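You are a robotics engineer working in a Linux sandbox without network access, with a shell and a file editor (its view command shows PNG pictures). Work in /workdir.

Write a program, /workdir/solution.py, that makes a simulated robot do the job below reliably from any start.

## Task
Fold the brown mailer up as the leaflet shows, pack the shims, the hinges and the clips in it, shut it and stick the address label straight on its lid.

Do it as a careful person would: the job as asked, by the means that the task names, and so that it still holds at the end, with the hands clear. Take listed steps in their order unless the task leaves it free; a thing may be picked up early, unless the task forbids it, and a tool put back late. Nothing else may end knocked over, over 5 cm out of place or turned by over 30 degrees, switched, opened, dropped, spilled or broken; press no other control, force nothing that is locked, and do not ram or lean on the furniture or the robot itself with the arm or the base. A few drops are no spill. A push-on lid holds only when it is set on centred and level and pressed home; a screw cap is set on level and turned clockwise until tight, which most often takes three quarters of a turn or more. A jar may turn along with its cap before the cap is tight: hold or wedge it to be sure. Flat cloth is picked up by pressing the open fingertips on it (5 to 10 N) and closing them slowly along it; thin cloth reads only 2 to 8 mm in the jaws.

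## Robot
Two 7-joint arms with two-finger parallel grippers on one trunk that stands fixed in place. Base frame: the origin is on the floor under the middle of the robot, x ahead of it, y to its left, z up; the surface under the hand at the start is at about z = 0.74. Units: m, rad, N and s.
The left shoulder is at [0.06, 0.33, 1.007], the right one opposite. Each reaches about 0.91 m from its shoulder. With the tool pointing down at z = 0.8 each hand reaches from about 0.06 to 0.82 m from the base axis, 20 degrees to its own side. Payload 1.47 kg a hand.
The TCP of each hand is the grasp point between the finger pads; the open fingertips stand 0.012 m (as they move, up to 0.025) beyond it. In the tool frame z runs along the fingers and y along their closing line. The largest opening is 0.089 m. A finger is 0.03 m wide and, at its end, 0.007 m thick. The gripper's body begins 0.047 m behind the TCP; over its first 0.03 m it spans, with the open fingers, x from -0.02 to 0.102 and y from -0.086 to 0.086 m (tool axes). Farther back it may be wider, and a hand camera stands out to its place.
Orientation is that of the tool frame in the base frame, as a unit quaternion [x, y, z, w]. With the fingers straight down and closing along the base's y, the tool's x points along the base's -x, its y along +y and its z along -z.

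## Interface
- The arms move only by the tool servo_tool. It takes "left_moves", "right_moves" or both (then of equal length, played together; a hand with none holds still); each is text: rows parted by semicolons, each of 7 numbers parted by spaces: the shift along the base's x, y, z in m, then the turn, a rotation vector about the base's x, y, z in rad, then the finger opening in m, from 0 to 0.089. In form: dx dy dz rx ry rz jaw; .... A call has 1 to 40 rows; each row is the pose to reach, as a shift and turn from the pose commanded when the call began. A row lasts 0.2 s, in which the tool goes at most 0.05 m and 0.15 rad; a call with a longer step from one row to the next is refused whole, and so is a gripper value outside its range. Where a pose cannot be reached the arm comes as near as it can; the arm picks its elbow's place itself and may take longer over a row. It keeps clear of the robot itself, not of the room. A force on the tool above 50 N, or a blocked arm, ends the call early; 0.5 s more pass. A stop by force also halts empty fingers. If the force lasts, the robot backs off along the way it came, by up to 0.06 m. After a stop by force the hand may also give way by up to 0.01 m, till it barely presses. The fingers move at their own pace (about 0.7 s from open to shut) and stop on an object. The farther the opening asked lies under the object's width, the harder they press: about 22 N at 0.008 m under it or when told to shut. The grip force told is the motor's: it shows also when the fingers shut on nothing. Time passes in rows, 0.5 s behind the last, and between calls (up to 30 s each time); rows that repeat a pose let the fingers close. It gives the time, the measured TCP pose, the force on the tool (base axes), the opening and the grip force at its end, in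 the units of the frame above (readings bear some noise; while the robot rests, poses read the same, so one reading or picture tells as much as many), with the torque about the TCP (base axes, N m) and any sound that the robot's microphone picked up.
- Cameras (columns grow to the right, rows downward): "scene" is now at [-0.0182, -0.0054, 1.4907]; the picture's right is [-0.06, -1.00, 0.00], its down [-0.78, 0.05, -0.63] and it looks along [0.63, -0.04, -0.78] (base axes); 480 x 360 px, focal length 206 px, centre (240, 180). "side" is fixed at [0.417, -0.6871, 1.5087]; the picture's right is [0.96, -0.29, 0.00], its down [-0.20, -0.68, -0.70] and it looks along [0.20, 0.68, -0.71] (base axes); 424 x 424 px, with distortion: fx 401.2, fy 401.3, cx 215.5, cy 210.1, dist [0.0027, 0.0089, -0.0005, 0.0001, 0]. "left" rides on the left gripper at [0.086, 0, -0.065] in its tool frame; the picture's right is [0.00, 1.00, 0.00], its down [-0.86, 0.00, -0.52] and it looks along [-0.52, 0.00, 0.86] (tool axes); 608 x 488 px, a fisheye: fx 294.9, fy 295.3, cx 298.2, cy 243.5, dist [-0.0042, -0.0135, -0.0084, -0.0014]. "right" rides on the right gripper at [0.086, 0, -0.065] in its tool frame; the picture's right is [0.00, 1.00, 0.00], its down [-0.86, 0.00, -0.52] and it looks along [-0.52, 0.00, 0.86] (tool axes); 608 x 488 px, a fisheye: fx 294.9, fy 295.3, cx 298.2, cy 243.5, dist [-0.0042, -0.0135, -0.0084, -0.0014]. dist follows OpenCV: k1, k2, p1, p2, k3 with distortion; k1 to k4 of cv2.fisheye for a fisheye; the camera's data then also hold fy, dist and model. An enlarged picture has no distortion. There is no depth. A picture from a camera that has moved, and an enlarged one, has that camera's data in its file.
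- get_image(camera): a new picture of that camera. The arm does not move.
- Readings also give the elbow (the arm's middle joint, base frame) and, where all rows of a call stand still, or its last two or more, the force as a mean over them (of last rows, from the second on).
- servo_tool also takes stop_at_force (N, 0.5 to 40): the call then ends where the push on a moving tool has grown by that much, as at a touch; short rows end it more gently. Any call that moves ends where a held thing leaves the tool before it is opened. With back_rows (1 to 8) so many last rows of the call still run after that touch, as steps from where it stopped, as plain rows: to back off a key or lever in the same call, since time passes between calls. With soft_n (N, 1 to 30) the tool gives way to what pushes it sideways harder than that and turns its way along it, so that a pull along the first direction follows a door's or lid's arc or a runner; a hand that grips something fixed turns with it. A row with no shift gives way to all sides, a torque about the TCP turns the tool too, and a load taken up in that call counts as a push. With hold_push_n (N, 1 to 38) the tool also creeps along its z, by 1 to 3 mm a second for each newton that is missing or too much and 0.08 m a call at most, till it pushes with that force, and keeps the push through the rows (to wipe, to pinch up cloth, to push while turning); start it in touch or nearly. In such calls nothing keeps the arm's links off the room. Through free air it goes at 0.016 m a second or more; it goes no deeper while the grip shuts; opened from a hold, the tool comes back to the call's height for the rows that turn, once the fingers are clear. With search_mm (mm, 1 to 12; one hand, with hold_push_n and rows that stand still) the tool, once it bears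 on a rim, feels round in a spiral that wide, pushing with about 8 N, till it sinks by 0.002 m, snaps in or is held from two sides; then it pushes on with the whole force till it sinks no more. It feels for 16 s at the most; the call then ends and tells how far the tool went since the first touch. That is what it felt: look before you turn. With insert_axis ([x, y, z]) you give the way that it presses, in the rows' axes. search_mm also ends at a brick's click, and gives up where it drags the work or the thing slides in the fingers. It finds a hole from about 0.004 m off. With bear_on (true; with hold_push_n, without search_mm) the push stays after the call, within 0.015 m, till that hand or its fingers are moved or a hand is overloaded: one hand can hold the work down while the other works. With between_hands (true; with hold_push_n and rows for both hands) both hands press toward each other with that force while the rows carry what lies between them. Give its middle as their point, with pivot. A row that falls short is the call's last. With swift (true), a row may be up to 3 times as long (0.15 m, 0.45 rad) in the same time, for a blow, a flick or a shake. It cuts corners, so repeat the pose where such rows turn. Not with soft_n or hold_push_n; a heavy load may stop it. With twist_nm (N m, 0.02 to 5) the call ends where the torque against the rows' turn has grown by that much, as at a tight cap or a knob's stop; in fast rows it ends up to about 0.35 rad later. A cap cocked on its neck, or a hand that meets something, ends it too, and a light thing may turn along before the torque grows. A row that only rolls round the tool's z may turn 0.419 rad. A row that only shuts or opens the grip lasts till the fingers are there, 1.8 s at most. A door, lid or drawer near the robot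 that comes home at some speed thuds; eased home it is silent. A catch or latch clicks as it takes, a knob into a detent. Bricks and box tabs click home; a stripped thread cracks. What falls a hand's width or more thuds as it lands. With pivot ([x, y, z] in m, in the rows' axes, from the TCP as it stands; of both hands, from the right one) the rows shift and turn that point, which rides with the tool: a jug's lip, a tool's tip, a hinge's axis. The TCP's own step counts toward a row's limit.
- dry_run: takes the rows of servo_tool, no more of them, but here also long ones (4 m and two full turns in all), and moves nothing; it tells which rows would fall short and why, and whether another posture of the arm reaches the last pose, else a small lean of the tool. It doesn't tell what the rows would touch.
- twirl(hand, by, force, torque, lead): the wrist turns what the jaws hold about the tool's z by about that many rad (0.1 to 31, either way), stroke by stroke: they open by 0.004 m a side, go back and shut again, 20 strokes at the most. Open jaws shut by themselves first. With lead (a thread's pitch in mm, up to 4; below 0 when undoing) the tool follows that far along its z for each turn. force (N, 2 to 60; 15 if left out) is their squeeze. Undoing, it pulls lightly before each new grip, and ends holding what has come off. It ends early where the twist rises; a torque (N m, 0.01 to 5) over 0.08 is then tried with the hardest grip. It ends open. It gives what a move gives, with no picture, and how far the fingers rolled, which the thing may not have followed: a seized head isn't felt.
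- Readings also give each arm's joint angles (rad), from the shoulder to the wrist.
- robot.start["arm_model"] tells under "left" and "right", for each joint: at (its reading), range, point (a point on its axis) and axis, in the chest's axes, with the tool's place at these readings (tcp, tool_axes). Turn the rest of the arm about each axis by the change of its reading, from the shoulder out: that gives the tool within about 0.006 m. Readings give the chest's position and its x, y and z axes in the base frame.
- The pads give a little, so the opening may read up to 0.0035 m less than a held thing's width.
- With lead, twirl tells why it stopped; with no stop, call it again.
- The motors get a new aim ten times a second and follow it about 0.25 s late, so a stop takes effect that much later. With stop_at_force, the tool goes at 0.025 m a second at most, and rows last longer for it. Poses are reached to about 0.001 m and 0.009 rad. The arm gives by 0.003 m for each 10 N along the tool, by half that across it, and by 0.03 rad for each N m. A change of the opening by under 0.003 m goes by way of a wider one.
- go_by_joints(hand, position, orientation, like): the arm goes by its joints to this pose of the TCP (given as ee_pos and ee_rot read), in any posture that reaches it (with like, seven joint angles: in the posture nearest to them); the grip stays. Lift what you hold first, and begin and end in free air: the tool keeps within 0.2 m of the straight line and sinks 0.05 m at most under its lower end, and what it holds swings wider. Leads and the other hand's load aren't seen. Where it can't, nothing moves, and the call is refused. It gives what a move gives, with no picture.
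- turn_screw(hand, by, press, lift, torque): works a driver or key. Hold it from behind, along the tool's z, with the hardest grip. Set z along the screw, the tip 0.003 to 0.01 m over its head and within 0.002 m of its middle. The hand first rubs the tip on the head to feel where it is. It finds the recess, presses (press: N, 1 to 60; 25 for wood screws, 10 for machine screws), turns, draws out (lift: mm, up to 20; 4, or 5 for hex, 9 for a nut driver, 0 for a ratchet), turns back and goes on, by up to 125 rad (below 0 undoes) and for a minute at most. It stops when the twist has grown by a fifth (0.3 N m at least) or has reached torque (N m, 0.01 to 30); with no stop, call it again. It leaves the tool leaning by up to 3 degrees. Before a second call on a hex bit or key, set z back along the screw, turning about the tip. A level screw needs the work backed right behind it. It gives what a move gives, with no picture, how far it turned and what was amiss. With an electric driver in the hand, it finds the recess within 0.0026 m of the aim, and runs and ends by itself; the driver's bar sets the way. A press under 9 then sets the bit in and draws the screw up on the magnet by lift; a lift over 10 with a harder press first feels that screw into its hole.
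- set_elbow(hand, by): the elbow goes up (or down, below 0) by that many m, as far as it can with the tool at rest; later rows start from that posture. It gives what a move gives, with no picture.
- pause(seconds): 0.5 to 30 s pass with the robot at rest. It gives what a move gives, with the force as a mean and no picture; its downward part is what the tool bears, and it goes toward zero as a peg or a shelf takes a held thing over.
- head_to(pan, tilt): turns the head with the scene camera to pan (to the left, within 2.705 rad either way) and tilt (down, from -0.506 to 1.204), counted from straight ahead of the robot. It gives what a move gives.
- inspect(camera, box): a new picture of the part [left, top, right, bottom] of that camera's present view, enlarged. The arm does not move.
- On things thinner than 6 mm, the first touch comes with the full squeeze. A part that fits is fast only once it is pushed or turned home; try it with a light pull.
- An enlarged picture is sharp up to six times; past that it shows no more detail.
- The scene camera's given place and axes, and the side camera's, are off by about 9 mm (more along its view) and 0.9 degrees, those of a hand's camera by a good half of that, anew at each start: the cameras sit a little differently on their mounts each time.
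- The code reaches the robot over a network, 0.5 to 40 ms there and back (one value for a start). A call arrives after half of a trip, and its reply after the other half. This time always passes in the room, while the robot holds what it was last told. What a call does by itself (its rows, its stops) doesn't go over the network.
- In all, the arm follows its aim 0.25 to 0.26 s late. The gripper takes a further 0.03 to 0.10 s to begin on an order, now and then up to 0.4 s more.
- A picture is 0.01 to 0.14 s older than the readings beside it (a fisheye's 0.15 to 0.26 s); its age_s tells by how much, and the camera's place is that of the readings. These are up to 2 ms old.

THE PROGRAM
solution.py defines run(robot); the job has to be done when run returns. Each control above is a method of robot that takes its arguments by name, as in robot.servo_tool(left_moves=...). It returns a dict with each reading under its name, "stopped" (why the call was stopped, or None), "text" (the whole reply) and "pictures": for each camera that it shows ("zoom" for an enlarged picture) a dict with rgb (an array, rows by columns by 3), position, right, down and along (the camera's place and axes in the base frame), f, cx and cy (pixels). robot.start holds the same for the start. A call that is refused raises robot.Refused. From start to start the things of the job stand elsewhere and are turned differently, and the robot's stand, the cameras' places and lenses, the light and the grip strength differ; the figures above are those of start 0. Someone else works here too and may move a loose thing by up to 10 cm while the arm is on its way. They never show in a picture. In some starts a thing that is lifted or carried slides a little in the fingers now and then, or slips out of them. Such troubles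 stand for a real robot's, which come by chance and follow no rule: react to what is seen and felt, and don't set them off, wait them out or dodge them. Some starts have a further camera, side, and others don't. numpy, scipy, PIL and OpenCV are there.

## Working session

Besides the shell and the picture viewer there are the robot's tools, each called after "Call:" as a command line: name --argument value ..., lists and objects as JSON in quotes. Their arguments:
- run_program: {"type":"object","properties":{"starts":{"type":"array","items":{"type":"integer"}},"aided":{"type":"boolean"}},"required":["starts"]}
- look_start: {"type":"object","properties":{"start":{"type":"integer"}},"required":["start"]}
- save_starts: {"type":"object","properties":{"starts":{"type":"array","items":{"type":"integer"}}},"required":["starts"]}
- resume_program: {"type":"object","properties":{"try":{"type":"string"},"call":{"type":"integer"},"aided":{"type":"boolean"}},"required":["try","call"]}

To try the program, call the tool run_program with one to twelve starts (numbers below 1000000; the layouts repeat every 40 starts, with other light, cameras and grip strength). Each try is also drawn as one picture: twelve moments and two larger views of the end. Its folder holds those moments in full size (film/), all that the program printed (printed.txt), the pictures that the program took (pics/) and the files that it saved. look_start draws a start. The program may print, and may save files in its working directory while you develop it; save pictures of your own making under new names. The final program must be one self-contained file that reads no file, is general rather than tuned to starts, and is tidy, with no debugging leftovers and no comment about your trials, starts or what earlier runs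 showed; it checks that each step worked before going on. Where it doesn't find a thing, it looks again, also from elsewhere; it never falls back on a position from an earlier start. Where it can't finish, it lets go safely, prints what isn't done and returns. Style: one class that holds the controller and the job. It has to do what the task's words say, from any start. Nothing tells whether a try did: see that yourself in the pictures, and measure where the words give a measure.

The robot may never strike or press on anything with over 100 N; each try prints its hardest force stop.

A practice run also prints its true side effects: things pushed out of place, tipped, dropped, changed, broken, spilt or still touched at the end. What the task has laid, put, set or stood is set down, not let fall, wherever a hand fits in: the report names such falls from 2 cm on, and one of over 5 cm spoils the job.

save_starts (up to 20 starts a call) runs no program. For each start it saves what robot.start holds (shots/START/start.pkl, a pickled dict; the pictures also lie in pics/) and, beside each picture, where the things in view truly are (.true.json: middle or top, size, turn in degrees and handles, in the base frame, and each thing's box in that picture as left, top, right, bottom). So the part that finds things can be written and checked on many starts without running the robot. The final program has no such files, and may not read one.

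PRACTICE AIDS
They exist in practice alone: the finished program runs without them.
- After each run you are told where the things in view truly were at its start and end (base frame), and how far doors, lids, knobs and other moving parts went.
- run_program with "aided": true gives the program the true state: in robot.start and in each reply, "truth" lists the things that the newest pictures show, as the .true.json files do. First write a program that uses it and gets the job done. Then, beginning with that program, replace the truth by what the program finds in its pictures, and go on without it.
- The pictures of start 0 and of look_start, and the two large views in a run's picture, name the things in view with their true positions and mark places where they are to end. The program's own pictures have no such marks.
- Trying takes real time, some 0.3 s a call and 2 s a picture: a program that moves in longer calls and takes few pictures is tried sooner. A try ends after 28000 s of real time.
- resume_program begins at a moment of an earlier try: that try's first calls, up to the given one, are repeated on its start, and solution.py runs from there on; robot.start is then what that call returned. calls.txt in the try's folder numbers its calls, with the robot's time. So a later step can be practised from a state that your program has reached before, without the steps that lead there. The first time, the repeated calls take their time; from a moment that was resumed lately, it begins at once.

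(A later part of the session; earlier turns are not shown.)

```bash
cd /workdir; for s in 16 31; do echo == $s; grep -v "^   see \(blank\|shims\|hinges\|clips\|label\)" runs/076_start$s/log.txt | cut -c1-200 | tail -32; done
```

```text
== 16
ear t338 r 39.9 39.3 8.9 -90 0 23 F[0, -1, -1] J[0.1, 0.2, -0.8] b(1,-1 y-0 t0) RBE=166 B=70 F=77 Rliwi=14 li=24 RFE=-11
ear rest t341  b(0,0 y-0 t0) Rliwi=14 LBE=80
   see strips 0.82 [536, -34, -103] err -0.1 0.1 0.5
stood t347 r 130.3 60.3 136.0 -90 -66 0 F[0, 0, 1] J[1.6, 1.4, -2.5] b(0,0 y-0 t0) Rliwi=18 LBE=80 li=24 Lliwi=57
stood rest t350  b(0,0 y-0 t0) LBE=80 Rliwi=16 Lliwi=56
ear t358 r 44.1 -30.2 9.4 -180 -18 -5 F[0, 1, 0] J[-0.2, 0.4, -2.4] b(1,2 y1 t0) RFE=171 F=78 B=75 LBE=80
ear rest t360  b(1,2 y1 t0) Rliwi=16 LBE=80
   see strips 0.82 [538, -35, -102] err -0.3 0.2 -0.1
   see strips 1.00 [538, -34, -102] err 0.3 0.7 -0.2
pinch 4.9 t373 l 93.0 2.8 29.7 -180 0 9 F[3, -1, 19] J[-1.4, 1.3, -2.1] b(11,20 y10 t1) LFE=75 LBE=81 Lliwi=55 F=78 B=66 li=35
pinch 3.5 t378 l 94.7 4.3 30.1 -180 0 8 F[2, -2, 17] J[-1.4, 1.3, -2.1] b(12,11 y6 t1) LFE=76 LBE=79 Lliwi=52 F=74 B=63 li=36
bear t379 l 95.2 3.0 29.1 -180 -0 9 F[0, 6, 16] J[-1.4, 1.2, -2.1] b(11,10 y6 t1) LFE=75 LBE=79 Lliwi=52 F=74 B=63 li=36
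bear t380 l 95.4 0.6 28.9 -180 -0 9 F[1, 6, 19] J[-1.4, 1.2, -2.1] b(11,8 y6 t1) LFE=75 LBE=79 Lliwi=51 F=74 B=64 li=36
bear t380 l 95.4 -0.4 28.5 -180 -0 10 F[0, 7, 19] J[-1.4, 1.2, -2.1] b(11,7 y6 t1) LFE=75 LBE=79 Lliwi=51 F=74 B=64 li=36
bear t381 l 95.4 -0.5 28.3 -180 -0 10 F[0, 6, 23] J[-1.4, 1.2, -2.1] b(11,7 y6 t1) LFE=75 LBE=79 Lliwi=51 F=74 B=64 li=36
   see strips 0.96 [543, -46, -96] err 1.3 0.0 0.2
touch t392 r 251.7 -29.5 0.3 -85 0 0 F[3, 0, 4] J[-0.5, 0.6, -1.0] b(0,-1 y-0 t0) LFE=74 LBE=78 Lliwi=48 F=75
yaw t394 r 250.4 -29.9 11.0 -91 0 -9 F[4, -1, 0] J[-0.5, 0.9, -1.1] b(0,-1 y-0 t0) LFE=74 LBE=78 Lliwi=47 F=75
up t396 r 210.4 -29.5 84.0 -91 0 0 F[1, -1, 0] J[-0.3, 0.8, -1.1] b(0,-1 y-0 t0) LFE=74 LBE=78 Rin=14 Lliwi=46 Rto=27 F=75 B=64
turned t399 r 60.3 -1.0 116.0 -180 -18 7 F[1, 0, 0] J[-0.4, 0.5, -2.5] b(-1,-2 y-1 t0) LFE=74 Rin=11 Rto=28 LBE=78 Rliwi=16 Lliwi=46 RBE=97
over t400 r 53.6 -0.0 84.7 -180 -18 7 F[2, 1, 2] J[-0.5, 0.4, -2.4] b(-1,-2 y-1 t0) Rto=59 Rin=15 LFE=74 LBE=78 RBE=104 RFE=112 Rliwi=16
low t402 r 62.7 1.4 15.3 -180 -0 7 F[1, -1, 10] J[-0.8, 0.7, -2.0] b(-1,-2 y-1 t0) Rin=109 Rto=46 LFE=74 LBE=78 Lliwi=45
squeezed w26.1 t404 r 89.9 0.8 13.1 -180 -0 7 F[-6, 4, -1] J[-0.8, 0.6, -2.1] b(3,-4 y-0 t0) Rin=116 Rto=48 LFE=72 LBE=76 Lliwi=44
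palm w23.9 t407 r 91.4 1.2 12.1 -180 0 7 F[1, 0, 15] J[-0.8, 0.6, -2.0] b(3,-4 y-0 t0) Rin=116 Rto=51 LFE=71 LBE=75 Lliwi=42
palm w23.1 t408 r 91.9 1.3 11.7 -180 -0 8 F[0, 0, 23] J[-0.8, 0.6, -2.0] b(3,-4 y-0 t0) Rin=115 Rto=52 LFE=71 LBE=75 Lliwi=42
palm w29.3 t409 r 88.9 1.2 12.1 -180 -2 8 F[-2, 0, 30] J[-0.8, 0.6, -2.1] b(3,-4 y-0 t0) Rin=113 Rto=50 LFE=71 LBE=75 Lliwi=41
palm w28.7 t410 r 88.9 1.2 12.0 -180 -2 8 F[-3, 2, 35] J[-0.8, 0.6, -2.1] b(3,-4 y-0 t0) Rin=113 Rto=50 LFE=71 LBE=75 Lliwi=41
palm w28.7 t411 r 89.1 1.3 12.0 -180 -1 8 F[-2, 2, 41] J[-0.8, 0.6, -2.1] b(3,-4 y-0 t0) Rin=113 Rto=50 LFE=71 LBE=75 Lliwi=41
rolled t413 r 90.7 1.5 11.5 -179 0 7 F[3, -2, 7] J[-0.8, 0.7, -2.0] b(3,-4 y-0 t0) Rin=116 Rto=50 LFE=71 LBE=74 Lliwi=40
['run:1195', 'work:1119', 'fold_sides:1082', 'roll_in:821'] RuntimeError('the tabs do not click home')
FAIL t413 l 106.3 0.2 27.4 -186 -2 10 F[1, 0, 23] J[-1.4, 1.2, -2.0] b(3,-4 y-0 t0) Rin=116 Rto=50 LFE=71 LBE=74 Lliwi=40
FAIL t413 r 90.7 1.5 11.5 -179 0 7 F[3, -2, 7] J[-0.8, 0.7, -2.0] b(3,-4 y-0 t0) Rin=116 Rto=50 LFE=71 LBE=74 Lliwi=40
== 31
picked clips w52.0 t49 l 0.3 -0.4 8.3 -90 0 0 F[1, 0, 0] J[-0.8, 0.7, -1.3] b(391,-2 y3 t0)
set t54 l -1.2 0.2 9.0 -90 -0 0 F[0, 0, -1] J[-0.5, 0.6, 0.1] b(-16,-417 y-89 t0)
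picked shims w54.0 t71 l 0.1 -0.5 8.4 -90 0 -0 F[-1, 0, 0] J[0.5, 1.0, -0.3] b(-229,-313 y-92 t0)
set t74 l 0.8 -0.4 8.2 -90 -0 -0 F[0, 0, -1] J[0.5, 1.1, -0.4] b(-224,-353 y-89 t0)
picked hinges w50.0 t92 l 0.8 -1.1 8.3 -90 -0 -0 F[0, 0, 0] J[0.5, 1.0, -0.5] b(-117,-276 y-66 t0)
set t98 l 0.6 -0.2 9.3 -90 -0 -0 F[0, -1, -1] J[0.5, 1.1, -0.5] b(-216,-441 y-89 t0)
notch t116 l 154.0 73.5 0.2 0 0 0 F[0, 0, -1] J[0.3, 0.7, 0.1] b(-0,1 y0 t0)
slid t119 r 154.1 -72.3 2.9 0 0 0 F[2, -1, 6] J[-0.1, 0.6, 0.5] b(12,-5 y-2 t0)
notch t140 l 153.9 72.3 0.3 0 0 0 F[0, 0, 0] J[0.4, 0.6, 0.1] b(-1,1 y-0 t0)
slid t142 r 153.6 -71.9 2.9 0 -0 0 F[2, -1, 5] J[-0.1, 0.6, 0.4] b(4,-1 y-0 t0)
press t164 r 1.8 106.9 2.8 -0 -0 1 F[-1, 3, 19] J[-0.0, 1.0, 0.5] b(-0,0 y0 t0)
touch t170 l -21.9 -126.8 0.3 -176 0 -1 F[1, -4, 1] J[0.4, 0.5, -2.5] b(-0,0 y0 t0)
yaw t173 l -21.7 -126.9 9.9 -181 -12 -0 F[0, -9, 0] J[0.8, 0.3, -2.9] b(-0,1 y0 t3) B=3
swung 0.00 t176 l -21.6 -5.0 162.6 -181 -25 14 F[0, -2, 4] J[0.4, 0.3, -2.8] b(-1,22 y0 t50) B=50 F=52
   ! ['left hand out of reach, approached as far as the arm can: row 4 (row 4: joint 2, 4 at its end (1 is at the shoulder); short by 0.011 m and 0.0 rad)']  w 4 (row 4: joint 2, 4 at its end (1 is at
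   ! ['left hand out of reach, approached as far as the arm can: row 1 (row 1: joint 2, 4 at its end (1 is at the shoulder); short by 0.01 m and 0.0 rad)']  w 1 (row 1: joint 2, 4 at its end (1 is at 
   ! ['left hand out of reach, approached as far as the arm can: row 1 (row 1: joint 2, 4 at its end (1 is at the shoulder); short by 0.008 m and 0.017 rad)']  w 1 (row 1: joint 2, 4 at its end (1 is 
   ! ['left hand out of reach, approached as far as the arm can: row 1 (row 1: joint 2, 4 at its end (1 is at the shoulder); short by 0.007 m and 0.017 rad)']  w 1 (row 1: joint 2, 4 at its end (1 is 
   ! ['left hand out of reach, approached as far as the arm can: row 1 (row 1: joint 2, 4 at its end (1 is at the shoulder); short by 0.007 m and 0.017 rad)']  w 1 (row 1: joint 2, 4 at its end (1 is 
   ! ['left hand out of reach, approached as far as the arm can: row 1 (row 1: joint 2, 4 at its end (1 is at the shoulder); short by 0.007 m and 0.017 rad)']  w 1 (row 1: joint 2, 4 at its end (1 is 
   ! ['left hand out of reach, approached as far as the arm can: row 1 (row 1: joint 2, 4 at its end (1 is at the shoulder); short by 0.006 m and 0.017 rad)']  w 1 (row 1: joint 2, 4 at its end (1 is 
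   ! ['left hand out of reach, approached as far as the arm can: row 1 (row 1: joint 2, 4 at its end (1 is at the shoulder); short by 0.006 m and 0.017 rad)']  w 1 (row 1: joint 2, 4 at its end (1 is 
['run:1195', 'work:1118', 'fold_walls:1056', 'track:583', 'go:1153', 'go:224', 'play:228', 'tries:126'] RuntimeError('the arm does not get where it should')
FAIL t191 l 141.8 -167.9 109.9 -181 -25 14 F[0, 0, 0] J[-1.5, 1.5, -2.0] b(1,1 y0 t15) B=15 F=22
FAIL t191 r 155.1 106.6 100.3 -0 -0 -0 F[0, 0, -1] J[0.0, 1.1, 0.3] b(1,1 y0 t15) B=15 F=22
```

```bash
cd /workdir; for s in 37 0; do echo == $s; grep -v "^   see \(blank\|shims\|hinges\|clips\|label\)" runs/076_start$s/log.txt | cut -c1-200 | tail -62; done; ls runs/076_start0 runs/076_start0/pics | head -30
```

```text
== 37
slid t127 r -154.5 73.6 0.1 -180 -0 0 F[1, 1, 2] J[0.0, 1.0, -1.3] b(-2,0 y-0 t0)
notch t151 l 155.9 -71.5 0.0 -0 0 0 F[-1, -1, 2] J[0.3, 1.1, -1.3] b(0,-0 y0 t0)
slid t161 r 155.0 72.7 2.9 0 0 0 F[3, -1, 6] J[-0.5, 0.7, 0.7] b(38,-13 y-3 t0)
notch t181 l 151.6 73.2 0.0 0 0 0 F[1, 2, 4] J[0.2, 0.7, 0.2] b(3,-1 y1 t0)
slid t183 r 157.5 -70.0 0.0 0 0 0 F[8, -3, 14] J[-0.1, 0.5, 0.5] b(5,2 y0 t0)
press t205 r 0.8 108.7 2.3 -0 -1 1 F[-2, 2, 21] J[0.1, 0.8, 0.5] b(-1,-1 y-0 t0)
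touch t209 l -20.4 -128.7 -0.3 -176 0 0 F[0, -4, -1] J[0.5, 0.6, -2.5] b(-1,-1 y-0 t0)
yaw t212 l -20.4 -128.7 11.6 -181 -12 -0 F[-1, -6, 0] J[0.7, 0.4, -3.0] b(-1,-1 y-0 t3) B=3
swung 0.00 t215 l -18.6 -4.9 164.5 -181 -25 14 F[0, -2, 2] J[0.6, 0.4, -3.0] b(0,28 y-0 t60) B=60 F=28
   see strips 0.47 [496, -5, -90] err 1.7 5.3 0.1
press t230 r 202.7 0.7 3.9 90 -10 -0 F[-1, -2, 24] J[0.5, 0.5, 1.4] b(5,-6 y-0 t0) B=20 F=16
ramp t236 l 63.0 251.7 18.9 -90 -50 -0 F[8, 7, 2] J[-0.1, 0.9, -1.6] b(5,-7 y-0 t0)
hard t242 l 40.3 3.7 36.7 -90 -0 1 F[9, 0, 38] J[-0.7, 0.9, -0.5] b(6,-7 y-0 t0) B=144 RBE=-12 LBE=-12 F=16
   see strips 0.79 [490, -5, -90] err 2.2 0.1 0.4
ear t257 l 38.9 41.4 13.0 -90 0 23 F[0, 0, 0] J[-1.6, 0.9, 0.1] b(1,-1 y-0 t0) LBE=168 B=68 RBE=-5
ear rest t259  b(1,-1 y-0 t0) RBE=-5
   see strips 0.79 [491, -6, -90] err 1.8 1.0 0.2
hard t270 l -65.1 -5.8 36.5 -180 -1 1 F[4, -7, 31] J[-1.1, 1.2, -1.7] b(1,3 y-1 t0) RFE=-12 F=144 RBE=-5 B=60
hard t271 l -65.1 -4.5 34.7 -180 -1 2 F[0, -2, 32] J[-1.1, 1.2, -1.7] b(1,3 y-1 t0) RFE=-20 F=147 RBE=-5 B=60
hard t271 l -65.4 -5.2 31.5 -180 -1 2 F[0, 0, 33] J[-1.1, 1.2, -1.7] b(1,3 y-1 t0) RFE=-26 F=149 RBE=-5 B=60
hard t272 l -65.1 -5.3 29.4 -180 -1 2 F[0, 0, 32] J[-1.1, 1.2, -1.7] b(1,3 y-1 t0) RFE=-32 F=151 RBE=-5 B=60
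   see strips 0.79 [495, -6, -91] err 2.0 0.4 0.3
ear t282 l 44.5 -30.8 8.7 -180 -18 -5 F[-1, 2, 0] J[-1.3, 1.1, -1.9] b(0,-3 y1 t0) LFE=165 F=78 RBE=-5 RFE=-14 B=60
ear rest t284  b(0,-3 y1 t0) RBE=-5 RFE=-14
   see strips 0.79 [494, -6, -90] err 1.9 0.5 -0.4
   see strips 1.00 [494, -6, -90] err 1.3 -0.1 -0.3
press t296 l 202.0 -3.7 5.0 -90 -9 0 F[4, 0, 28] J[-1.1, 0.9, -0.6] b(-0,-1 y0 t0) RBE=-5
ear t310 r 38.6 39.2 10.5 -90 -0 23 F[-1, -1, 2] J[-0.3, 0.1, -0.7] b(-0,-1 y0 t0) RBE=166 B=66 F=78 RFE=-14 LBE=84
ear rest t312  b(-0,-1 y0 t0) LBE=84 RFE=-14
   see strips 0.72 [494, -6, -90] err 1.6 -1.1 -0.3
stood t318 r 137.4 54.6 135.7 -90 -66 -0 F[0, 0, 0] J[1.3, 1.3, -2.4] b(-1,-2 y0 t0) Rliwi=6 LBE=84
stood rest t320  b(-1,-2 y0 t0) LBE=84
ear t329 r 45.3 -30.6 10.8 -180 -18 -5 F[0, 1, 0] J[-0.3, 0.5, -2.5] b(-1,-1 y0 t0) RFE=167 F=79 B=74 LBE=84
ear rest t331  b(-1,-1 y0 t0) LBE=84
   see strips 0.74 [495, -6, -90] err 1.0 -1.1 -0.2
   see strips 1.00 [494, -6, -90] err 1.3 -0.4 0.1
pinch 3.5 t344 l 95.1 1.3 15.3 -180 -0 6 F[0, 0, 1] J[-1.3, 1.1, -1.8] b(1,-1 y1 t0) F=79 B=74
bear t345 l 94.8 1.3 15.2 -180 -0 6 F[1, 1, 9] J[-1.3, 1.1, -1.8] b(1,-1 y1 t0) F=79 B=74
bear t346 l 95.3 1.4 15.1 -180 -0 7 F[-1, 1, 10] J[-1.3, 1.1, -1.8] b(1,-1 y1 t0) F=79 B=74
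bear t347 l 96.8 0.7 14.9 -180 -0 7 F[-1, 3, 10] J[-1.3, 1.1, -1.8] b(1,-1 y1 t0) F=80 B=74
pinch 3.4 t350 l 96.0 1.0 18.5 -180 -0 6 F[0, 0, 1] J[-1.3, 1.1, -1.8] b(-0,-2 y1 t0) B=74 F=80
bear t351 l 95.0 0.9 18.8 -180 -0 6 F[1, 1, 10] J[-1.3, 1.1, -1.8] b(-0,-2 y1 t0) F=80 B=74
bear t352 l 95.5 0.6 14.3 -180 -0 7 F[0, 2, 13] J[-1.3, 1.1, -1.8] b(-0,-2 y1 t0) B=78
bear t353 l 96.4 -2.4 7.7 -180 -0 7 F[0, 3, 10] J[-1.4, 1.1, -1.8] b(-1,-5 y1 t0)
bear t354 l 96.2 -2.4 6.7 -180 -0 7 F[4, 0, 21] J[-1.4, 1.1, -1.8] b(-1,-5 y1 t0)
   see strips 0.96 [490, -5, -89] err 1.9 -0.4 -0.6
touch t363 r 250.8 -30.0 0.3 -86 0 -0 F[2, -1, 3] J[-0.6, 0.6, -1.0] b(-0,-2 y-0 t0)
yaw t366 r 249.8 -30.0 11.1 -91 0 -9 F[3, 0, 0] J[-0.5, 0.8, -1.1] b(-0,-2 y-0 t0)
up t368 r 210.0 -29.8 84.7 -91 -0 0 F[2, 0, 1] J[-0.2, 0.8, -1.2] b(-0,-2 y-0 t0) Rin=14 Rto=20
turned t371 r 60.7 -0.1 115.2 -180 -18 7 F[1, 1, 2] J[-0.1, 0.4, -2.7] b(-0,-2 y-0 t0) Rin=14 Rto=32
over t371 r 56.1 -0.2 83.1 -180 -18 7 F[2, 0, 2] J[-0.2, 0.4, -2.6] b(-0,-2 y-0 t0) Rto=68 Rin=15
low t373 r 67.1 4.4 16.2 -180 1 7 F[6, 0, 13] J[-0.8, 0.6, -2.1] b(-0,-2 y-0 t0) Rin=58
squeezed w46.5 t375 r 89.8 1.5 15.6 -180 0 7 F[-9, 2, 2] J[-0.8, 0.6, -2.0] b(4,-5 y-0 t0) Rin=80
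palm w46.5 t383 r 89.9 1.6 14.4 -180 0 7 F[-2, 1, 21] J[-0.9, 0.6, -2.0] b(4,-5 y-0 t0) Rin=82
palm w47.5 t384 r 89.0 0.9 10.2 -180 0 7 F[-2, 3, 21] J[-0.9, 0.6, -2.0] b(4,-5 y-0 t0) Rin=82
palm w47.7 t385 r 88.9 0.8 9.8 -180 0 7 F[-4, 3, 27] J[-0.9, 0.7, -2.0] b(4,-5 y-0 t0) Rin=82
palm w47.7 t386 r 89.2 0.8 9.1 -180 0 7 F[0, 2, 34] J[-0.9, 0.7, -2.0] b(4,-5 y-0 t0) Rin=82
palm w47.7 t387 r 89.2 0.6 8.9 -180 0 7 F[-1, 2, 40] J[-0.9, 0.7, -2.0] b(4,-5 y-0 t0) Rin=82
rolled t388 r 89.3 0.5 9.0 -180 0 7 F[1, -4, 11] J[-0.9, 0.7, -2.0] b(4,-5 y-0 t0) Rin=82
['run:1195', 'work:1119', 'fold_sides:1082', 'roll_in:821'] RuntimeError('the tabs do not click home')
FAIL t388 l 91.9 -0.6 6.0 -180 -0 6 F[-3, 0, 17] J[-1.4, 1.1, -1.8] b(4,-5 y-0 t0) Rin=82
FAIL t388 r 89.3 0.5 9.0 -180 0 7 F[1, -4, 11] J[-0.9, 0.7, -2.0] b(4,-5 y-0 t0) Rin=82
== 0
set t54 l -1.2 -0.6 8.8 -91 -0 -0 F[0, 0, -2] J[0.6, 0.8, -1.4] b(257,-356 y-41 t0)
picked clips w52.0 t71 l 0.1 -0.3 7.7 -90 -0 0 F[0, 1, -1] J[0.2, 0.5, 0.4] b(-78,-277 y-104 t0)
set t74 l -0.4 -0.7 8.5 -90 -0 -0 F[0, 0, -1] J[0.2, 0.5, -0.2] b(66,-407 y-85 t0)
picked hinges w49.7 t91 l 0.3 -0.2 7.2 -90 -5 0 F[0, 0, -1] J[0.5, 1.1, -1.0] b(46,-295 y-24 t0)
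set t95 l -0.2 -0.2 8.7 -90 -3 -4 F[0, 0, -1] J[0.7, 1.1, -0.3] b(-230,-311 y-85 t0)
notch t114 l 153.0 73.7 0.6 -0 0 0 F[0, 0, 0] J[0.2, 0.7, 0.3] b(-0,1 y0 t0)
slid t115 r 154.0 -72.3 0.3 -0 -0 0 F[0, -1, 0] J[-0.0, 0.4, 0.5] b(0,3 y1 t0)
press t139 r 0.6 108.6 2.7 -0 -0 1 F[1, -1, 24] J[0.0, 0.8, 0.5] b(-0,1 y-0 t0)
touch t144 l -21.0 -126.4 0.1 -175 0 -0 F[0, -4, 1] J[0.4, 0.6, -2.5] b(-0,1 y-0 t0)
yaw t146 l -21.5 -126.5 11.6 -181 -12 -0 F[0, -6, -1] J[0.7, 0.4, -2.9] b(-0,1 y-0 t3) B=3
swung 0.00 t150 l -21.7 -4.6 163.8 -181 -25 14 F[-1, -4, 1] J[0.6, 0.4, -3.0] b(-1,27 y-0 t57) B=57 F=35
   see strips 0.48 [496, 0, -89] err -0.7 7.6 -0.0
press t167 r 202.2 -0.1 4.8 90 -10 0 F[-1, -1, 27] J[0.5, 0.5, 1.4] b(8,-1 y0 t0) B=18 F=19
ramp t171 l 54.4 250.1 17.3 -90 -50 0 F[0, 0, 0] J[-0.3, 0.9, -1.4] b(8,-1 y0 t0) B=17
hard t178 l 40.9 7.9 36.4 -90 -0 2 F[5, 3, 37] J[-0.8, 0.9, -0.5] b(8,-1 y0 t0) B=145 RBE=-13 LBE=-13 F=18
   see strips 0.73 [493, 0, -89] err -0.7 -0.2 0.4
ear t194 l 40.8 38.5 9.7 -90 -0 23 F[0, 0, -1] J[-1.6, 1.0, 0.1] b(-0,1 y-0 t0) LBE=158 B=55 RBE=-5 F=18
ear rest t196  b(-0,1 y-0 t0) RBE=-5 LBE=84
   see strips 0.73 [493, 0, -89] err -0.5 -0.0 0.6
hard t207 l -64.9 -7.7 35.0 -180 -0 1 F[5, -7, 30] J[-1.1, 1.2, -1.7] b(0,4 y-1 t0) RFE=-11 F=144 RBE=-5 B=55 LBE=84
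hard t208 l -64.9 -6.0 32.8 -180 -1 2 F[4, -4, 32] J[-1.2, 1.2, -1.7] b(0,4 y-1 t0) RFE=-19 F=147 RBE=-5 B=55 LBE=84
hard t208 l -65.0 -4.9 31.0 -180 -1 2 F[1, -1, 33] J[-1.2, 1.2, -1.7] b(0,4 y-1 t0) RFE=-26 F=149 RBE=-5 B=55 LBE=84
   see strips 0.74 [497, 0, -89] err -0.4 -0.4 -0.0
ear t219 l 42.9 -29.0 11.9 -180 -18 -5 F[1, 0, 0] J[-1.3, 1.1, -1.9] b(-0,0 y0 t0) LFE=166 F=77 LBE=84 RFE=-10 RBE=-5 B=55
ear rest t221  b(-0,0 y0 t0) RFE=-10 RBE=-5 LBE=84
   see strips 0.72 [496, 0, -89] err -0.6 -0.5 -0.2
   see strips 1.00 [496, 0, -89] err -0.8 -0.3 -0.2
press t235 l 204.2 -1.3 4.7 -90 -10 1 F[1, -1, 24] J[-1.2, 0.9, -0.6] b(-0,1 y0 t0) LBE=84 RFE=-10
ear t249 r 39.9 37.8 10.6 -90 0 23 F[0, -1, -1] J[-0.3, 0.1, -0.7] b(-0,1 y0 t0) RBE=158 B=56 F=76 RFE=-10 LBE=84
ear rest t252  b(-0,1 y0 t0) RBE=80 LBE=84 RFE=-10
   see strips 0.71 [496, 0, -89] err -1.2 -1.0 -0.3
stood t259 r 133.7 57.6 136.2 -90 -65 0 F[-1, 1, 0] J[1.3, 1.3, -2.4] b(-1,1 y0 t0) Rliwi=5 LBE=84 RBE=80
stood rest t261  b(-1,1 y0 t0) LBE=84 RBE=80
ear t268 r 43.2 -30.6 11.7 -180 -18 -5 F[-1, 1, 0] J[-0.3, 0.5, -2.5] b(-1,2 y0 t0) RFE=171 F=77 RBE=80 B=75 LBE=84
ear rest t270  b(-1,2 y0 t0) RBE=80 LBE=84
   see strips 0.71 [497, 0, -89] err -0.7 -1.0 -0.1
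   see strips 1.00 [497, 0, -89] err -0.9 -0.5 0.0
pinch 3.3 t282 l 95.4 -1.0 14.5 -180 0 6 F[1, 0, 0] J[-1.4, 1.2, -1.8] b(0,-0 y-1 t0) F=76 B=75
bear t283 l 93.1 0.0 14.1 -180 -0 7 F[1, -3, 10] J[-1.4, 1.1, -1.8] b(1,2 y-0 t0) F=77 B=75
pinch 3.4 t286 l 95.5 -0.1 20.0 -180 -0 6 F[-1, 0, 3] J[-1.4, 1.2, -1.8] b(1,1 y-1 t0) F=77 B=74
bear t287 l 95.8 -0.1 19.8 -180 -0 7 F[-1, 0, 12] J[-1.4, 1.2, -1.8] b(0,-0 y-1 t0) F=78 B=75
bear t288 l 96.0 -0.6 14.5 -180 -1 7 F[-2, 3, 12] J[-1.4, 1.2, -1.8] b(0,-0 y-1 t0) F=83 B=80
bear t288 l 97.3 -3.1 7.7 -180 -0 6 F[-2, 2, 8] J[-1.4, 1.1, -1.8] b(-2,-0 y-0 t0)
bear t289 l 97.3 -3.3 5.1 -180 -0 6 F[2, -2, 18] J[-1.4, 1.1, -1.8] b(-2,-0 y-0 t0)
bear t290 l 96.3 -2.3 4.3 -180 -0 6 F[6, -7, 21] J[-1.4, 1.1, -1.8] b(-1,-0 y-0 t0)
   see strips 0.96 [497, 0, -89] err -1.4 -0.2 -0.3
touch t301 r 250.1 -28.7 0.3 -85 0 -0 F[4, -1, 6] J[-0.6, 0.6, -0.9] b(-0,1 y0 t0)
yaw t303 r 249.3 -29.1 10.3 -90 1 -9 F[6, -1, 0] J[-0.5, 0.8, -1.1] b(-0,1 y0 t0) Rto=3
up t306 r 207.3 -28.7 84.2 -91 0 0 F[2, 0, 0] J[-0.3, 0.8, -1.1] b(-0,1 y0 t1) Rin=14 Rto=42
turned t309 r 58.4 -1.0 114.5 -180 -18 7 F[0, 0, 0] J[-0.3, 0.5, -2.6] b(-0,2 y0 t0) RBE=80
over t310 r 54.8 -0.3 85.1 -180 -18 7 F[-1, 0, 1] J[-0.4, 0.4, -2.5] b(-0,2 y0 t0) RBE=80
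low t312 r 64.0 1.9 11.0 -180 0 7 F[0, 1, 0] J[-0.8, 0.6, -2.0] b(-0,2 y0 t0) Rto=15
squeezed w3.3 t313 r 94.4 -1.2 11.5 -180 0 7 F[0, 1, 0] J[-0.9, 0.6, -2.0] b(-0,1 y0 t1) Rto=15
palm w7.9 t316 r 97.0 -1.6 4.8 -180 0 7 F[1, -2, 6] J[-0.9, 0.6, -2.0] b(-0,1 y0 t0) Rto=15
palm w7.9 t317 r 97.0 -1.6 4.6 -180 -0 7 F[-1, -1, 15] J[-0.9, 0.6, -2.0] b(-0,1 y0 t0) Rto=15
palm w8.4 t318 r 97.1 -1.6 4.5 -180 -0 7 F[-1, -2, 22] J[-0.9, 0.6, -2.0] b(-0,1 y0 t0) Rto=15
palm w8.4 t319 r 97.1 -1.6 4.4 -180 -0 8 F[1, -2, 28] J[-0.9, 0.6, -2.0] b(-0,1 y0 t0) Rto=15
palm w10.9 t321 r 98.2 -1.8 3.6 -180 -0 8 F[-1, -1, 34] J[-0.9, 0.6, -2.0] b(-0,1 y0 t0) Rto=15
rolled t321 r 97.5 -1.8 4.5 -180 0 7 F[2, -4, 14] J[-0.9, 0.6, -2.0] b(-0,1 y0 t0) Rto=15
['run:1195', 'work:1119', 'fold_sides:1082', 'roll_in:821'] RuntimeError('the tabs do not click home')
FAIL t321 l 94.8 -1.0 4.2 -180 -0 6 F[2, -1, 17] J[-1.4, 1.1, -1.8] b(-0,1 y0 t0) Rto=15
FAIL t321 r 97.5 -1.8 4.5 -180 0 7 F[2, -4, 14] J[-0.9, 0.6, -2.0] b(-0,1 y0 t0) Rto=15
runs/076_start0:
calls.txt
film
film.png
kept.pkl
log.txt
pics
printed.txt
solution.py

runs/076_start0/pics:
000_left.json
000_left.png
000_right.json
000_right.png
000_scene.json
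000_scene.png
000_side.json
000_side.png
007_scene.json
007_scene.png
008_zoom.json
008_zoom.png
009_zoom.json
009_zoom.png
013_left.json
013_left.png
015_right.json
015_right.png
019_left.json
```

```bash
cd /workdir; grep -v "^   see \(shims\|hinges\|clips\|label\)" runs/076_start16/log.txt | cut -c1-220 | head -60 | tail -44;  grep -v "^   see \(blank\|shims\|hinges\|clips\|label\)" runs/076_start12/log.txt | cut -c1-200 | tail -42
```

```text
   see blank 0.68 [510, -132, 4] err 0.2 0.8 0.1
notch t144 l 153.0 74.5 1.0 0 0 -0 F[0, 0, 0] J[-0.4, 0.6, 2.9] b(-0,-1 y-0 t0)
slid t153 r 153.4 -72.3 2.6 -0 -0 0 F[2, -3, 12] J[0.3, 0.5, 0.2] b(4,-8 y2 t0)
   see blank 0.99 [481, -6, -88] err -0.6 0.3 0.0
   see blank 0.86 [481, -6, -88] err -0.5 0.5 -0.0
notch t176 l 154.2 74.6 0.1 0 -0 0 F[0, 0, 0] J[0.2, 0.6, 0.2] b(0,1 y-0 t0)
slid t178 r 155.2 -72.2 0.2 0 0 -0 F[0, -1, 0] J[-0.0, 0.5, 0.5] b(1,-3 y1 t0)
   see blank 0.99 [487, -1, -89] err -0.7 0.9 0.2
press t202 r -0.1 110.1 2.8 -0 -0 1 F[1, -1, 25] J[-0.0, 0.8, 0.5] b(-0,1 y-0 t0)
touch t207 l -22.3 -127.1 0.1 -175 -0 -0 F[0, -5, 5] J[0.4, 0.6, -2.5] b(-0,1 y-0 t0)
yaw t210 l -21.9 -126.9 9.4 -181 -12 -0 F[-1, -6, 0] J[0.7, 0.4, -2.9] b(-0,1 y-0 t3) B=3
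swung 0.00 t213 l -21.2 -5.3 161.8 -181 -25 14 F[2, -3, 2] J[0.6, 0.3, -3.0] b(0,20 y-0 t48) B=48 F=58
   see strips 0.48 [489, 0, -89] err 0.8 6.9 0.3
press t231 r 203.4 0.3 4.9 90 -10 0 F[0, -3, 26] J[0.5, 0.5, 1.4] b(7,-3 y-0 t0) B=13 F=25
ramp t237 l 52.7 249.5 16.6 -90 -50 -0 F[0, 2, 0] J[-0.5, 0.9, -1.4] b(7,-3 y-0 t0) B=16
hard t244 l 42.2 7.4 34.1 -90 -1 2 F[5, 0, 35] J[-0.8, 0.9, -0.4] b(23,33 y-9 t0) li=56 RBE=-12 B=144 LBE=-12
   see strips 0.52 [523, -15, -98] err 16.6 -0.4 4.9
ear t259 l 40.3 35.8 8.2 -90 0 23 F[0, -1, -1] J[-1.6, 0.9, -0.1] b(18,-8 y-9 t1) LBE=140 Lou=-3 B=56 Lliwi=74
ear rest t261  b(18,-7 y-9 t1) LBE=71 Lliwi=58
   see strips 0.81 [532, -33, -102] err 0.2 0.0 0.4
   ! [] stopped in row 4 (right hand): the held thing left the tool; the comma 
   see strips 1.00 [532, -33, -102] err -0.2 0.7 0.4
press t274 r 203.1 -0.9 5.1 90 -10 0 F[0, -2, 26] J[0.5, 0.4, 1.5] b(1,0 y-0 t1) Rliwi=14
ear t282 l 40.9 38.3 10.8 -90 0 23 F[0, 0, 1] J[-1.6, 0.9, -0.2] b(1,0 y-0 t1) LBE=160 B=60 Lou=-3 Lliwi=58
ear rest t284  b(1,0 y-0 t0) Lliwi=57 LBE=80
   see strips 0.75 [532, -33, -102] err 0.6 1.9 0.3
hard t295 l -67.9 -6.4 34.7 -180 -1 1 F[8, -9, 31] J[-1.2, 1.3, -2.0] b(2,4 y-1 t0) RFE=-13 F=145 B=58 Rliwi=14 li=24 LBE=80
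hard t296 l -67.9 -4.9 32.8 -180 -1 2 F[3, -4, 31] J[-1.2, 1.3, -2.0] b(2,4 y-1 t0) RFE=-21 F=147 B=58 Rliwi=14 li=24 LBE=80
hard t297 l -67.8 -4.0 31.0 -180 -1 2 F[2, -1, 30] J[-1.2, 1.3, -2.0] b(2,4 y-1 t0) RFE=-27 F=149 B=58 Rliwi=14 li=24 LBE=80
   see strips 0.74 [536, -34, -103] err 0.4 1.4 0.5
ear t309 l 45.3 -29.7 12.0 -180 -18 -5 F[1, 1, 1] J[-1.2, 1.2, -2.2] b(1,-0 y-0 t0) LFE=167 F=77 LBE=80 RFE=-11 B=58
ear rest t310  b(1,-0 y-0 t0) RFE=-11 LBE=80
   see strips 0.76 [536, -34, -103] err 0.3 1.7 0.5
   see strips 1.00 [536, -34, -103] err -0.1 0.4 0.4
press t324 l 205.0 1.4 4.9 -90 -10 0 F[1, 1, 24] J[-1.2, 1.1, -0.9] b(0,0 y-0 t0) LBE=80 Lliwi=57
ear t338 r 39.9 39.3 8.9 -90 0 23 F[0, -1, -1] J[0.1, 0.2, -0.8] b(1,-1 y-0 t0) RBE=166 B=70 F=77 Rliwi=14 li=24 RFE=-11
ear rest t341  b(0,0 y-0 t0) Rliwi=14 LBE=80
   see strips 0.82 [536, -34, -103] err -0.1 0.1 0.5
stood t347 r 130.3 60.3 136.0 -90 -66 0 F[0, 0, 1] J[1.6, 1.4, -2.5] b(0,0 y-0 t0) Rliwi=18 LBE=80 li=24 Lliwi=57
stood rest t350  b(0,0 y-0 t0) LBE=80 Rliwi=16 Lliwi=56
ear t358 r 44.1 -30.2 9.4 -180 -18 -5 F[0, 1, 0] J[-0.2, 0.4, -2.4] b(1,2 y1 t0) RFE=171 F=78 B=75 LBE=80
ear rest t360  b(1,2 y1 t0) Rliwi=16 LBE=80
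   see strips 0.82 [538, -35, -102] err -0.3 0.2 -0.1
   see strips 1.00 [538, -34, -102] err 0.3 0.7 -0.2
hard t256 l -65.8 -1.7 33.5 -180 -1 2 F[4, -4, 33] J[-1.2, 1.2, -1.7] b(0,3 y-0 t0) RFE=-25 F=149 RBE=-5 B=61
hard t257 l -65.3 -0.5 31.1 -180 -1 3 F[1, 2, 33] J[-1.2, 1.2, -1.7] b(0,3 y-0 t0) RFE=-32 F=151 RBE=-5 B=61
   see strips 0.76 [490, 3, -89] err -0.1 -0.2 -0.1
ear t269 l 48.8 -27.4 9.3 -180 -18 -5 F[0, 2, 1] J[-1.3, 1.1, -1.9] b(-0,0 y0 t0) LFE=165 F=79 RBE=-5 RFE=-14 B=61
ear rest t271  b(-0,0 y0 t0) RBE=-5 RFE=-14
   see strips 0.77 [490, 3, -89] err -0.2 -0.1 -0.1
   see strips 1.00 [490, 3, -89] err -0.6 -0.7 -0.2
press t284 l 202.6 -0.4 5.1 -90 -10 0 F[5, 0, 28] J[-1.2, 0.9, -0.6] b(0,1 y0 t0)
ear t298 r 41.1 38.1 9.9 -90 -0 23 F[0, -2, 1] J[-0.3, 0.1, -0.7] b(0,-0 y0 t0) RBE=159 B=56 F=79 RFE=-14
ear rest t300  b(0,-0 y0 t0) RBE=81 RFE=-14
   see strips 0.73 [489, 2, -89] err 0.3 -0.8 -0.4
stood t307 r 130.6 61.4 132.6 -90 -66 0 F[0, 1, -1] J[1.3, 1.3, -2.4] b(-1,-0 y0 t0) Rliwi=3 RBE=81
stood rest t309  b(-1,-0 y0 t0) RBE=81
ear t317 r 47.7 -30.8 10.7 -180 -18 -5 F[-1, 1, 1] J[-0.3, 0.5, -2.5] b(-1,2 y0 t0) RFE=170 F=79 RBE=81 B=75
ear rest t319  b(-1,2 y0 t0) RBE=81
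   see strips 0.74 [491, 2, -89] err -0.5 -1.0 -0.1
   see strips 1.00 [490, 2, -89] err 0.2 -0.6 0.0
pinch 3.3 t335 l 95.7 0.8 16.0 -180 -0 6 F[0, 0, 0] J[-1.4, 1.2, -1.8] b(0,-0 y-0 t0) F=78 B=75
bear t336 l 93.6 0.8 15.8 -180 -0 6 F[0, -1, 12] J[-1.4, 1.2, -1.7] b(0,-0 y-0 t0) F=79 B=75
pinch 3.1 t339 l 96.3 -1.1 17.1 -180 -0 6 F[0, 0, 0] J[-1.4, 1.2, -1.8] b(-1,-2 y-0 t0) F=79 B=75
bear t340 l 93.8 1.3 17.1 -180 -0 6 F[0, -4, 10] J[-1.4, 1.2, -1.8] b(0,-0 y-0 t0) F=79 B=75
bear t341 l 95.7 1.3 15.3 -180 -1 7 F[0, 3, 16] J[-1.4, 1.2, -1.7] b(0,-0 y-0 t0) F=81 B=77
bear t342 l 96.6 -1.1 10.7 -180 -1 7 F[-2, 5, 12] J[-1.4, 1.2, -1.7] b(-1,-2 y-0 t0) B=82
bear t343 l 97.2 -3.5 4.9 -180 -0 7 F[-3, 3, 12] J[-1.4, 1.2, -1.7] b(-2,-4 y-0 t0)
bear t344 l 97.1 -3.5 4.8 -180 -0 7 F[4, -3, 22] J[-1.4, 1.2, -1.7] b(-2,-4 y-0 t0)
   see strips 0.96 [486, 3, -89] err 0.2 -0.4 -0.1
touch t353 r 250.5 -29.0 0.3 -85 0 -0 F[4, -1, 4] J[-0.5, 0.6, -1.0] b(-0,-0 y0 t0)
yaw t355 r 249.7 -30.2 11.7 -91 0 -9 F[4, 0, 1] J[-0.5, 0.8, -1.1] b(-0,-0 y0 t0)
up t357 r 208.2 -28.6 86.6 -91 -0 0 F[2, -1, 0] J[-0.2, 0.8, -1.2] b(-0,-0 y0 t0) Rin=14 Rto=22
turned t360 r 61.3 -1.4 114.9 -180 -18 7 F[0, 0, 0] J[-0.0, 0.4, -2.8] b(-0,-0 y0 t0) RBE=81
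over t362 r 54.6 -0.4 84.8 -180 -18 7 F[0, 1, 1] J[-0.1, 0.4, -2.7] b(-0,-0 y0 t0) RBE=81 Rou=4
low t363 r 62.7 -0.4 9.5 -180 0 7 F[1, -1, 0] J[-0.8, 0.6, -2.0] b(-0,-0 y0 t0) Rou=4 Rto=16
squeezed w3.1 t365 r 95.2 -0.2 12.9 -180 0 7 F[-2, 1, 0] J[-0.8, 0.6, -2.0] b(1,-0 y0 t0) Rou=4 Rto=16
palm w7.6 t367 r 97.7 -0.9 5.0 -180 -0 7 F[-1, 1, 5] J[-0.9, 0.6, -2.0] b(1,-0 y0 t0) Rto=16
palm w7.6 t368 r 97.7 -0.9 4.8 -180 -0 7 F[-1, 0, 14] J[-0.9, 0.6, -2.0] b(1,-0 y0 t0) Rto=16
palm w7.6 t370 r 97.7 -0.9 4.7 -180 -0 8 F[0, 1, 22] J[-0.9, 0.6, -2.0] b(1,-0 y0 t0) Rto=16
palm w6.9 t371 r 97.6 -0.9 4.7 -180 -1 8 F[-2, 2, 28] J[-0.9, 0.6, -2.0] b(1,-0 y0 t0) Rto=16
palm w3.6 t372 r 97.6 -0.9 4.6 -180 -1 8 F[-1, 2, 31] J[-0.9, 0.6, -2.0] b(1,-0 y0 t0) Rto=16
rolled t373 r 97.6 -0.9 4.6 -180 -0 7 F[0, -1, 11] J[-0.9, 0.6, -2.0] b(1,-0 y0 t0) Rto=16
['run:1195', 'work:1119', 'fold_sides:1082', 'roll_in:821'] RuntimeError('the tabs do not click home')
FAIL t373 l 94.6 0.7 4.7 -180 -0 6 F[1, -1, 20] J[-1.4, 1.2, -1.7] b(1,-0 y0 t0) Rto=16
FAIL t373 r 97.6 -0.9 4.6 -180 -0 7 F[0, -1, 11] J[-0.9, 0.6, -2.0] b(1,-0 y0 t0) Rto=16
```

```bash
cd /workdir; grep -hE "^(turned|over|low|squeezed|rolled|pinch|bear)" runs/05[3-6]*/printed.txt | cut -c1-220 | head -40; for s in 0 16 31 37; do echo == $s; grep -hE "^(turned|over|low|squeezed|rolled|pinch|bear)" runs/075_start$s/log.txt | cut -c1-200 | head -20; done
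```

```text
low t191 r 66.3 0.0 9.4 -181 0 7 F[3, -1, 2] J[-0.8, 0.7, -2.0] b(0,0 y0 t0) Rin=64 Rou=90 LBE=91 RFE=90 LFE=91 RBE=90 Rto=98 F=88
squeezed w9.3 t192 r 96.6 0.5 11.3 -181 0 7 F[0, 1, 0] J[-0.9, 0.7, -1.9] b(2,0 y0 t0) Rou=90 Rin=111 RFE=90 LBE=90 LFE=90 RBE=90 Rto=69
rolled t203 r 95.8 -0.6 5.7 -181 -0 6 F[4, -2, 12] J[-1.0, 0.8, -1.9] b(1,0 y1 t0) Rin=86 Rou=90 RFE=90 LBE=90 LFE=90 RBE=90 Rto=94
turned t218 l 60.8 0.2 116.3 -180 -18 7 F[2, 1, 1] J[0.3, 0.5, -3.1] b(-1,-0 y0 t1) Rin=86 Rou=90 RFE=90 RBE=90 Lin=13 Lto=32 Rto=94 Lou=90 LBE=90
over t219 l 54.0 0.4 84.7 -180 -18 7 F[2, 0, 1] J[0.1, 0.4, -2.9] b(-1,-0 y0 t0) Rin=86 Rou=90 Lto=69 RFE=90 Lin=12 RBE=90 Rto=94 Lou=90 LFE=90 LBE=90
low t221 l 64.1 0.0 9.7 -180 -0 7 F[-1, -1, 1] J[-0.7, 0.5, -2.2] b(0,0 y0 t0) Lin=58 Rin=86 Rou=90 Lou=90 RFE=90 LFE=90 RBE=90 LBE=90 Lto=99 Rto=94
squeezed w9.1 t222 l 96.5 0.4 12.3 -180 0 7 F[1, 0, 2] J[-0.8, 0.6, -2.1] b(-1,-0 y0 t1) Lou=90 Lin=109 Rin=86 Rou=90 RFE=90 LFE=90 LBE=90 RBE=90 Lto=71 Rto=94
rolled t226 l 96.1 0.2 8.2 -180 0 7 F[4, 1, 14] J[-0.8, 0.6, -2.1] b(-1,-0 y0 t0) Lou=90 Lin=100 Rin=86 Rou=90 RFE=90 LFE=90 LBE=90 RBE=90 Lto=81 Rto=94
low t221 l 64.0 0.1 9.6 -180 0 7 F[-1, 0, 1] J[-0.7, 0.6, -2.1] b(1,0 y0 t0) Lin=59 Lto=99
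squeezed w9.4 t222 l 95.8 0.2 11.8 -180 0 7 F[1, 1, 1] J[-0.8, 0.6, -2.1] b(-1,-0 y0 t0) Lin=109 Lto=71
rolled t227 l 95.3 -0.0 7.9 -180 0 7 F[3, 2, 10] J[-0.8, 0.6, -2.1] b(0,0 y0 t0) Lin=98 Lto=82
squeezed t239 r 57.3 31.2 136.6 -90 -72 -0 F[1, -1, 2] J[0.1, 0.3, -1.7] b(1,1 y0 t0) Lin=98 Rliwi=143 Lto=82 li=-6
squeezed t259 l 55.8 30.6 136.1 -90 -72 -0 F[0, -1, 0] J[1.2, 1.0, -2.5] b(-0,1 y-1 t0) Lliwi=139 Lto=82 Rliwi=76 li=-5 Lin=97
== 0
turned t264 r 59.3 -1.1 115.5 -180 -18 7 F[1, 0, 1] J[-0.1, 0.5, -2.8] b(-1,0 y-1 t0) Rin=13 Rto=25 RFE=102 RBE=105 LFE=80
over t265 r 54.6 -0.4 84.4 -180 -18 7 F[2, 0, 2] J[-0.2, 0.4, -2.7] b(-1,0 y-1 t0) Rto=59 Rin=17 RFE=107 RBE=108 LFE=80
pinch 3.2 t273 l 95.8 -0.2 24.0 -180 0 6 F[1, 0, 0] J[-0.8, 0.7, -1.9] b(-4,0 y0 t0) Rto=64 Rin=13 RFE=104 RBE=106
low t277 r 64.2 0.1 11.1 -180 -0 7 F[1, -1, 5] J[-0.8, 0.6, -2.2] b(-4,0 y-1 t0) Rin=102 LFE=104 LBE=104 Rto=58 F=78
squeezed w18.3 t280 r 94.2 1.5 10.5 -180 0 7 F[-3, 2, 0] J[-0.8, 0.6, -2.2] b(4,2 y-1 t0) Rin=114 Rto=58 F=79
rolled t288 r 99.1 0.4 8.9 -179 1 7 F[-3, 0, 9] J[-0.8, 0.6, -2.2] b(4,2 y-1 t0) Rin=117 Rto=63 F=81
turned t307 l 59.4 0.4 115.9 -180 -18 7 F[2, 1, 0] J[-0.1, 0.4, -2.5] b(3,-2 y1 t0) Rin=116 Rto=63 Lin=13 Lto=30
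over t308 l 53.8 1.1 85.1 -180 -18 7 F[1, 0, 2] J[-0.3, 0.3, -2.4] b(3,-1 y0 t0) Rin=116 Lto=67 Lin=13 Rto=64
low t310 l 63.5 0.7 10.4 -180 0 7 F[-1, -1, 3] J[-0.8, 0.6, -1.9] b(3,-1 y0 t0) Rin=116 Rto=64 Lto=66
squeezed w9.9 t312 l 93.3 0.3 11.6 -180 0 7 F[-2, 1, -1] J[-0.9, 0.7, -1.8] b(2,-1 y1 t1) Lin=113 Rin=116 Lto=67 Rto=64
rolled t319 l 93.8 -0.5 7.1 -180 -0 6 F[-1, 0, 9] J[-0.9, 0.7, -1.8] b(2,-1 y0 t0) Rin=115 Lin=100 Rto=65 Lto=80
squeezed w8.7 t330 r 52.3 48.3 137.3 -90 -72 1 F[0, 2, 0] J[0.5, 0.7, -2.0] b(1,-2 y-1 t0) Lin=99 Rliwi=172 Lto=81 li=3 Rin=70
squeezed w9.3 t351 l 51.5 48.9 137.1 -90 -73 0 F[1, 0, 2] J[0.1, 0.3, -1.7] b(-12,-2 y0 t3) Lliwi=172 Rin=63 RFE=97 li=4 Rto=59 Rliwi=85 Rou=40 Lto=81
over box w54.0 t386 l -0.7 1.1 107.2 -90 0 0 F[0, 0, -2] J[-0.7, 1.1, -0.5] b(-1,-1 y0 t0) li=-41 Lto=80 Lliwi=88 Rliwi=78 Lin=99 Rin=65 tuF=61
over box w49.9 t405 l 0.1 2.4 105.5 -90 0 0 F[1, 0, -1] J[-0.7, 1.1, -0.4] b(-1,-1 y0 t0) li=-41 Lto=80 Lliwi=88 Rliwi=78 Lin=99 tuF=61
over box w51.9 t425 l -0.4 1.0 106.7 -90 0 -0 F[1, 0, -1] J[-0.8, 1.2, -0.4] b(-1,-1 y0 t0) li=-41 Lto=80 Lliwi=88 Rliwi=78 Lin=99 Rin=65 tuF=61
pinch side 60 w1.0 t469 r 29.8 -27.8 80.2 30 -65 38 F[0, -3, 4] J[2.1, 1.5, -1.1] b(-257,-377 y5 t0) label [0, 2, 80] y0 t0
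rolled t471 r 27.6 -27.7 85.2 23 -47 33 F[-3, 0, 3] J[1.9, 1.0, -1.1] b(-257,-377 y5 t0) label [-2, 2, 84] y0 t0
over t476 r 50.7 -28.1 137.9 30 -65 37 F[-1, 0, 0] J[2.2, 1.0, -1.2] b(-11,-66 y-22 t0) label [24, 4, 127] y-11 t45
== 16
== 31
== 37
```

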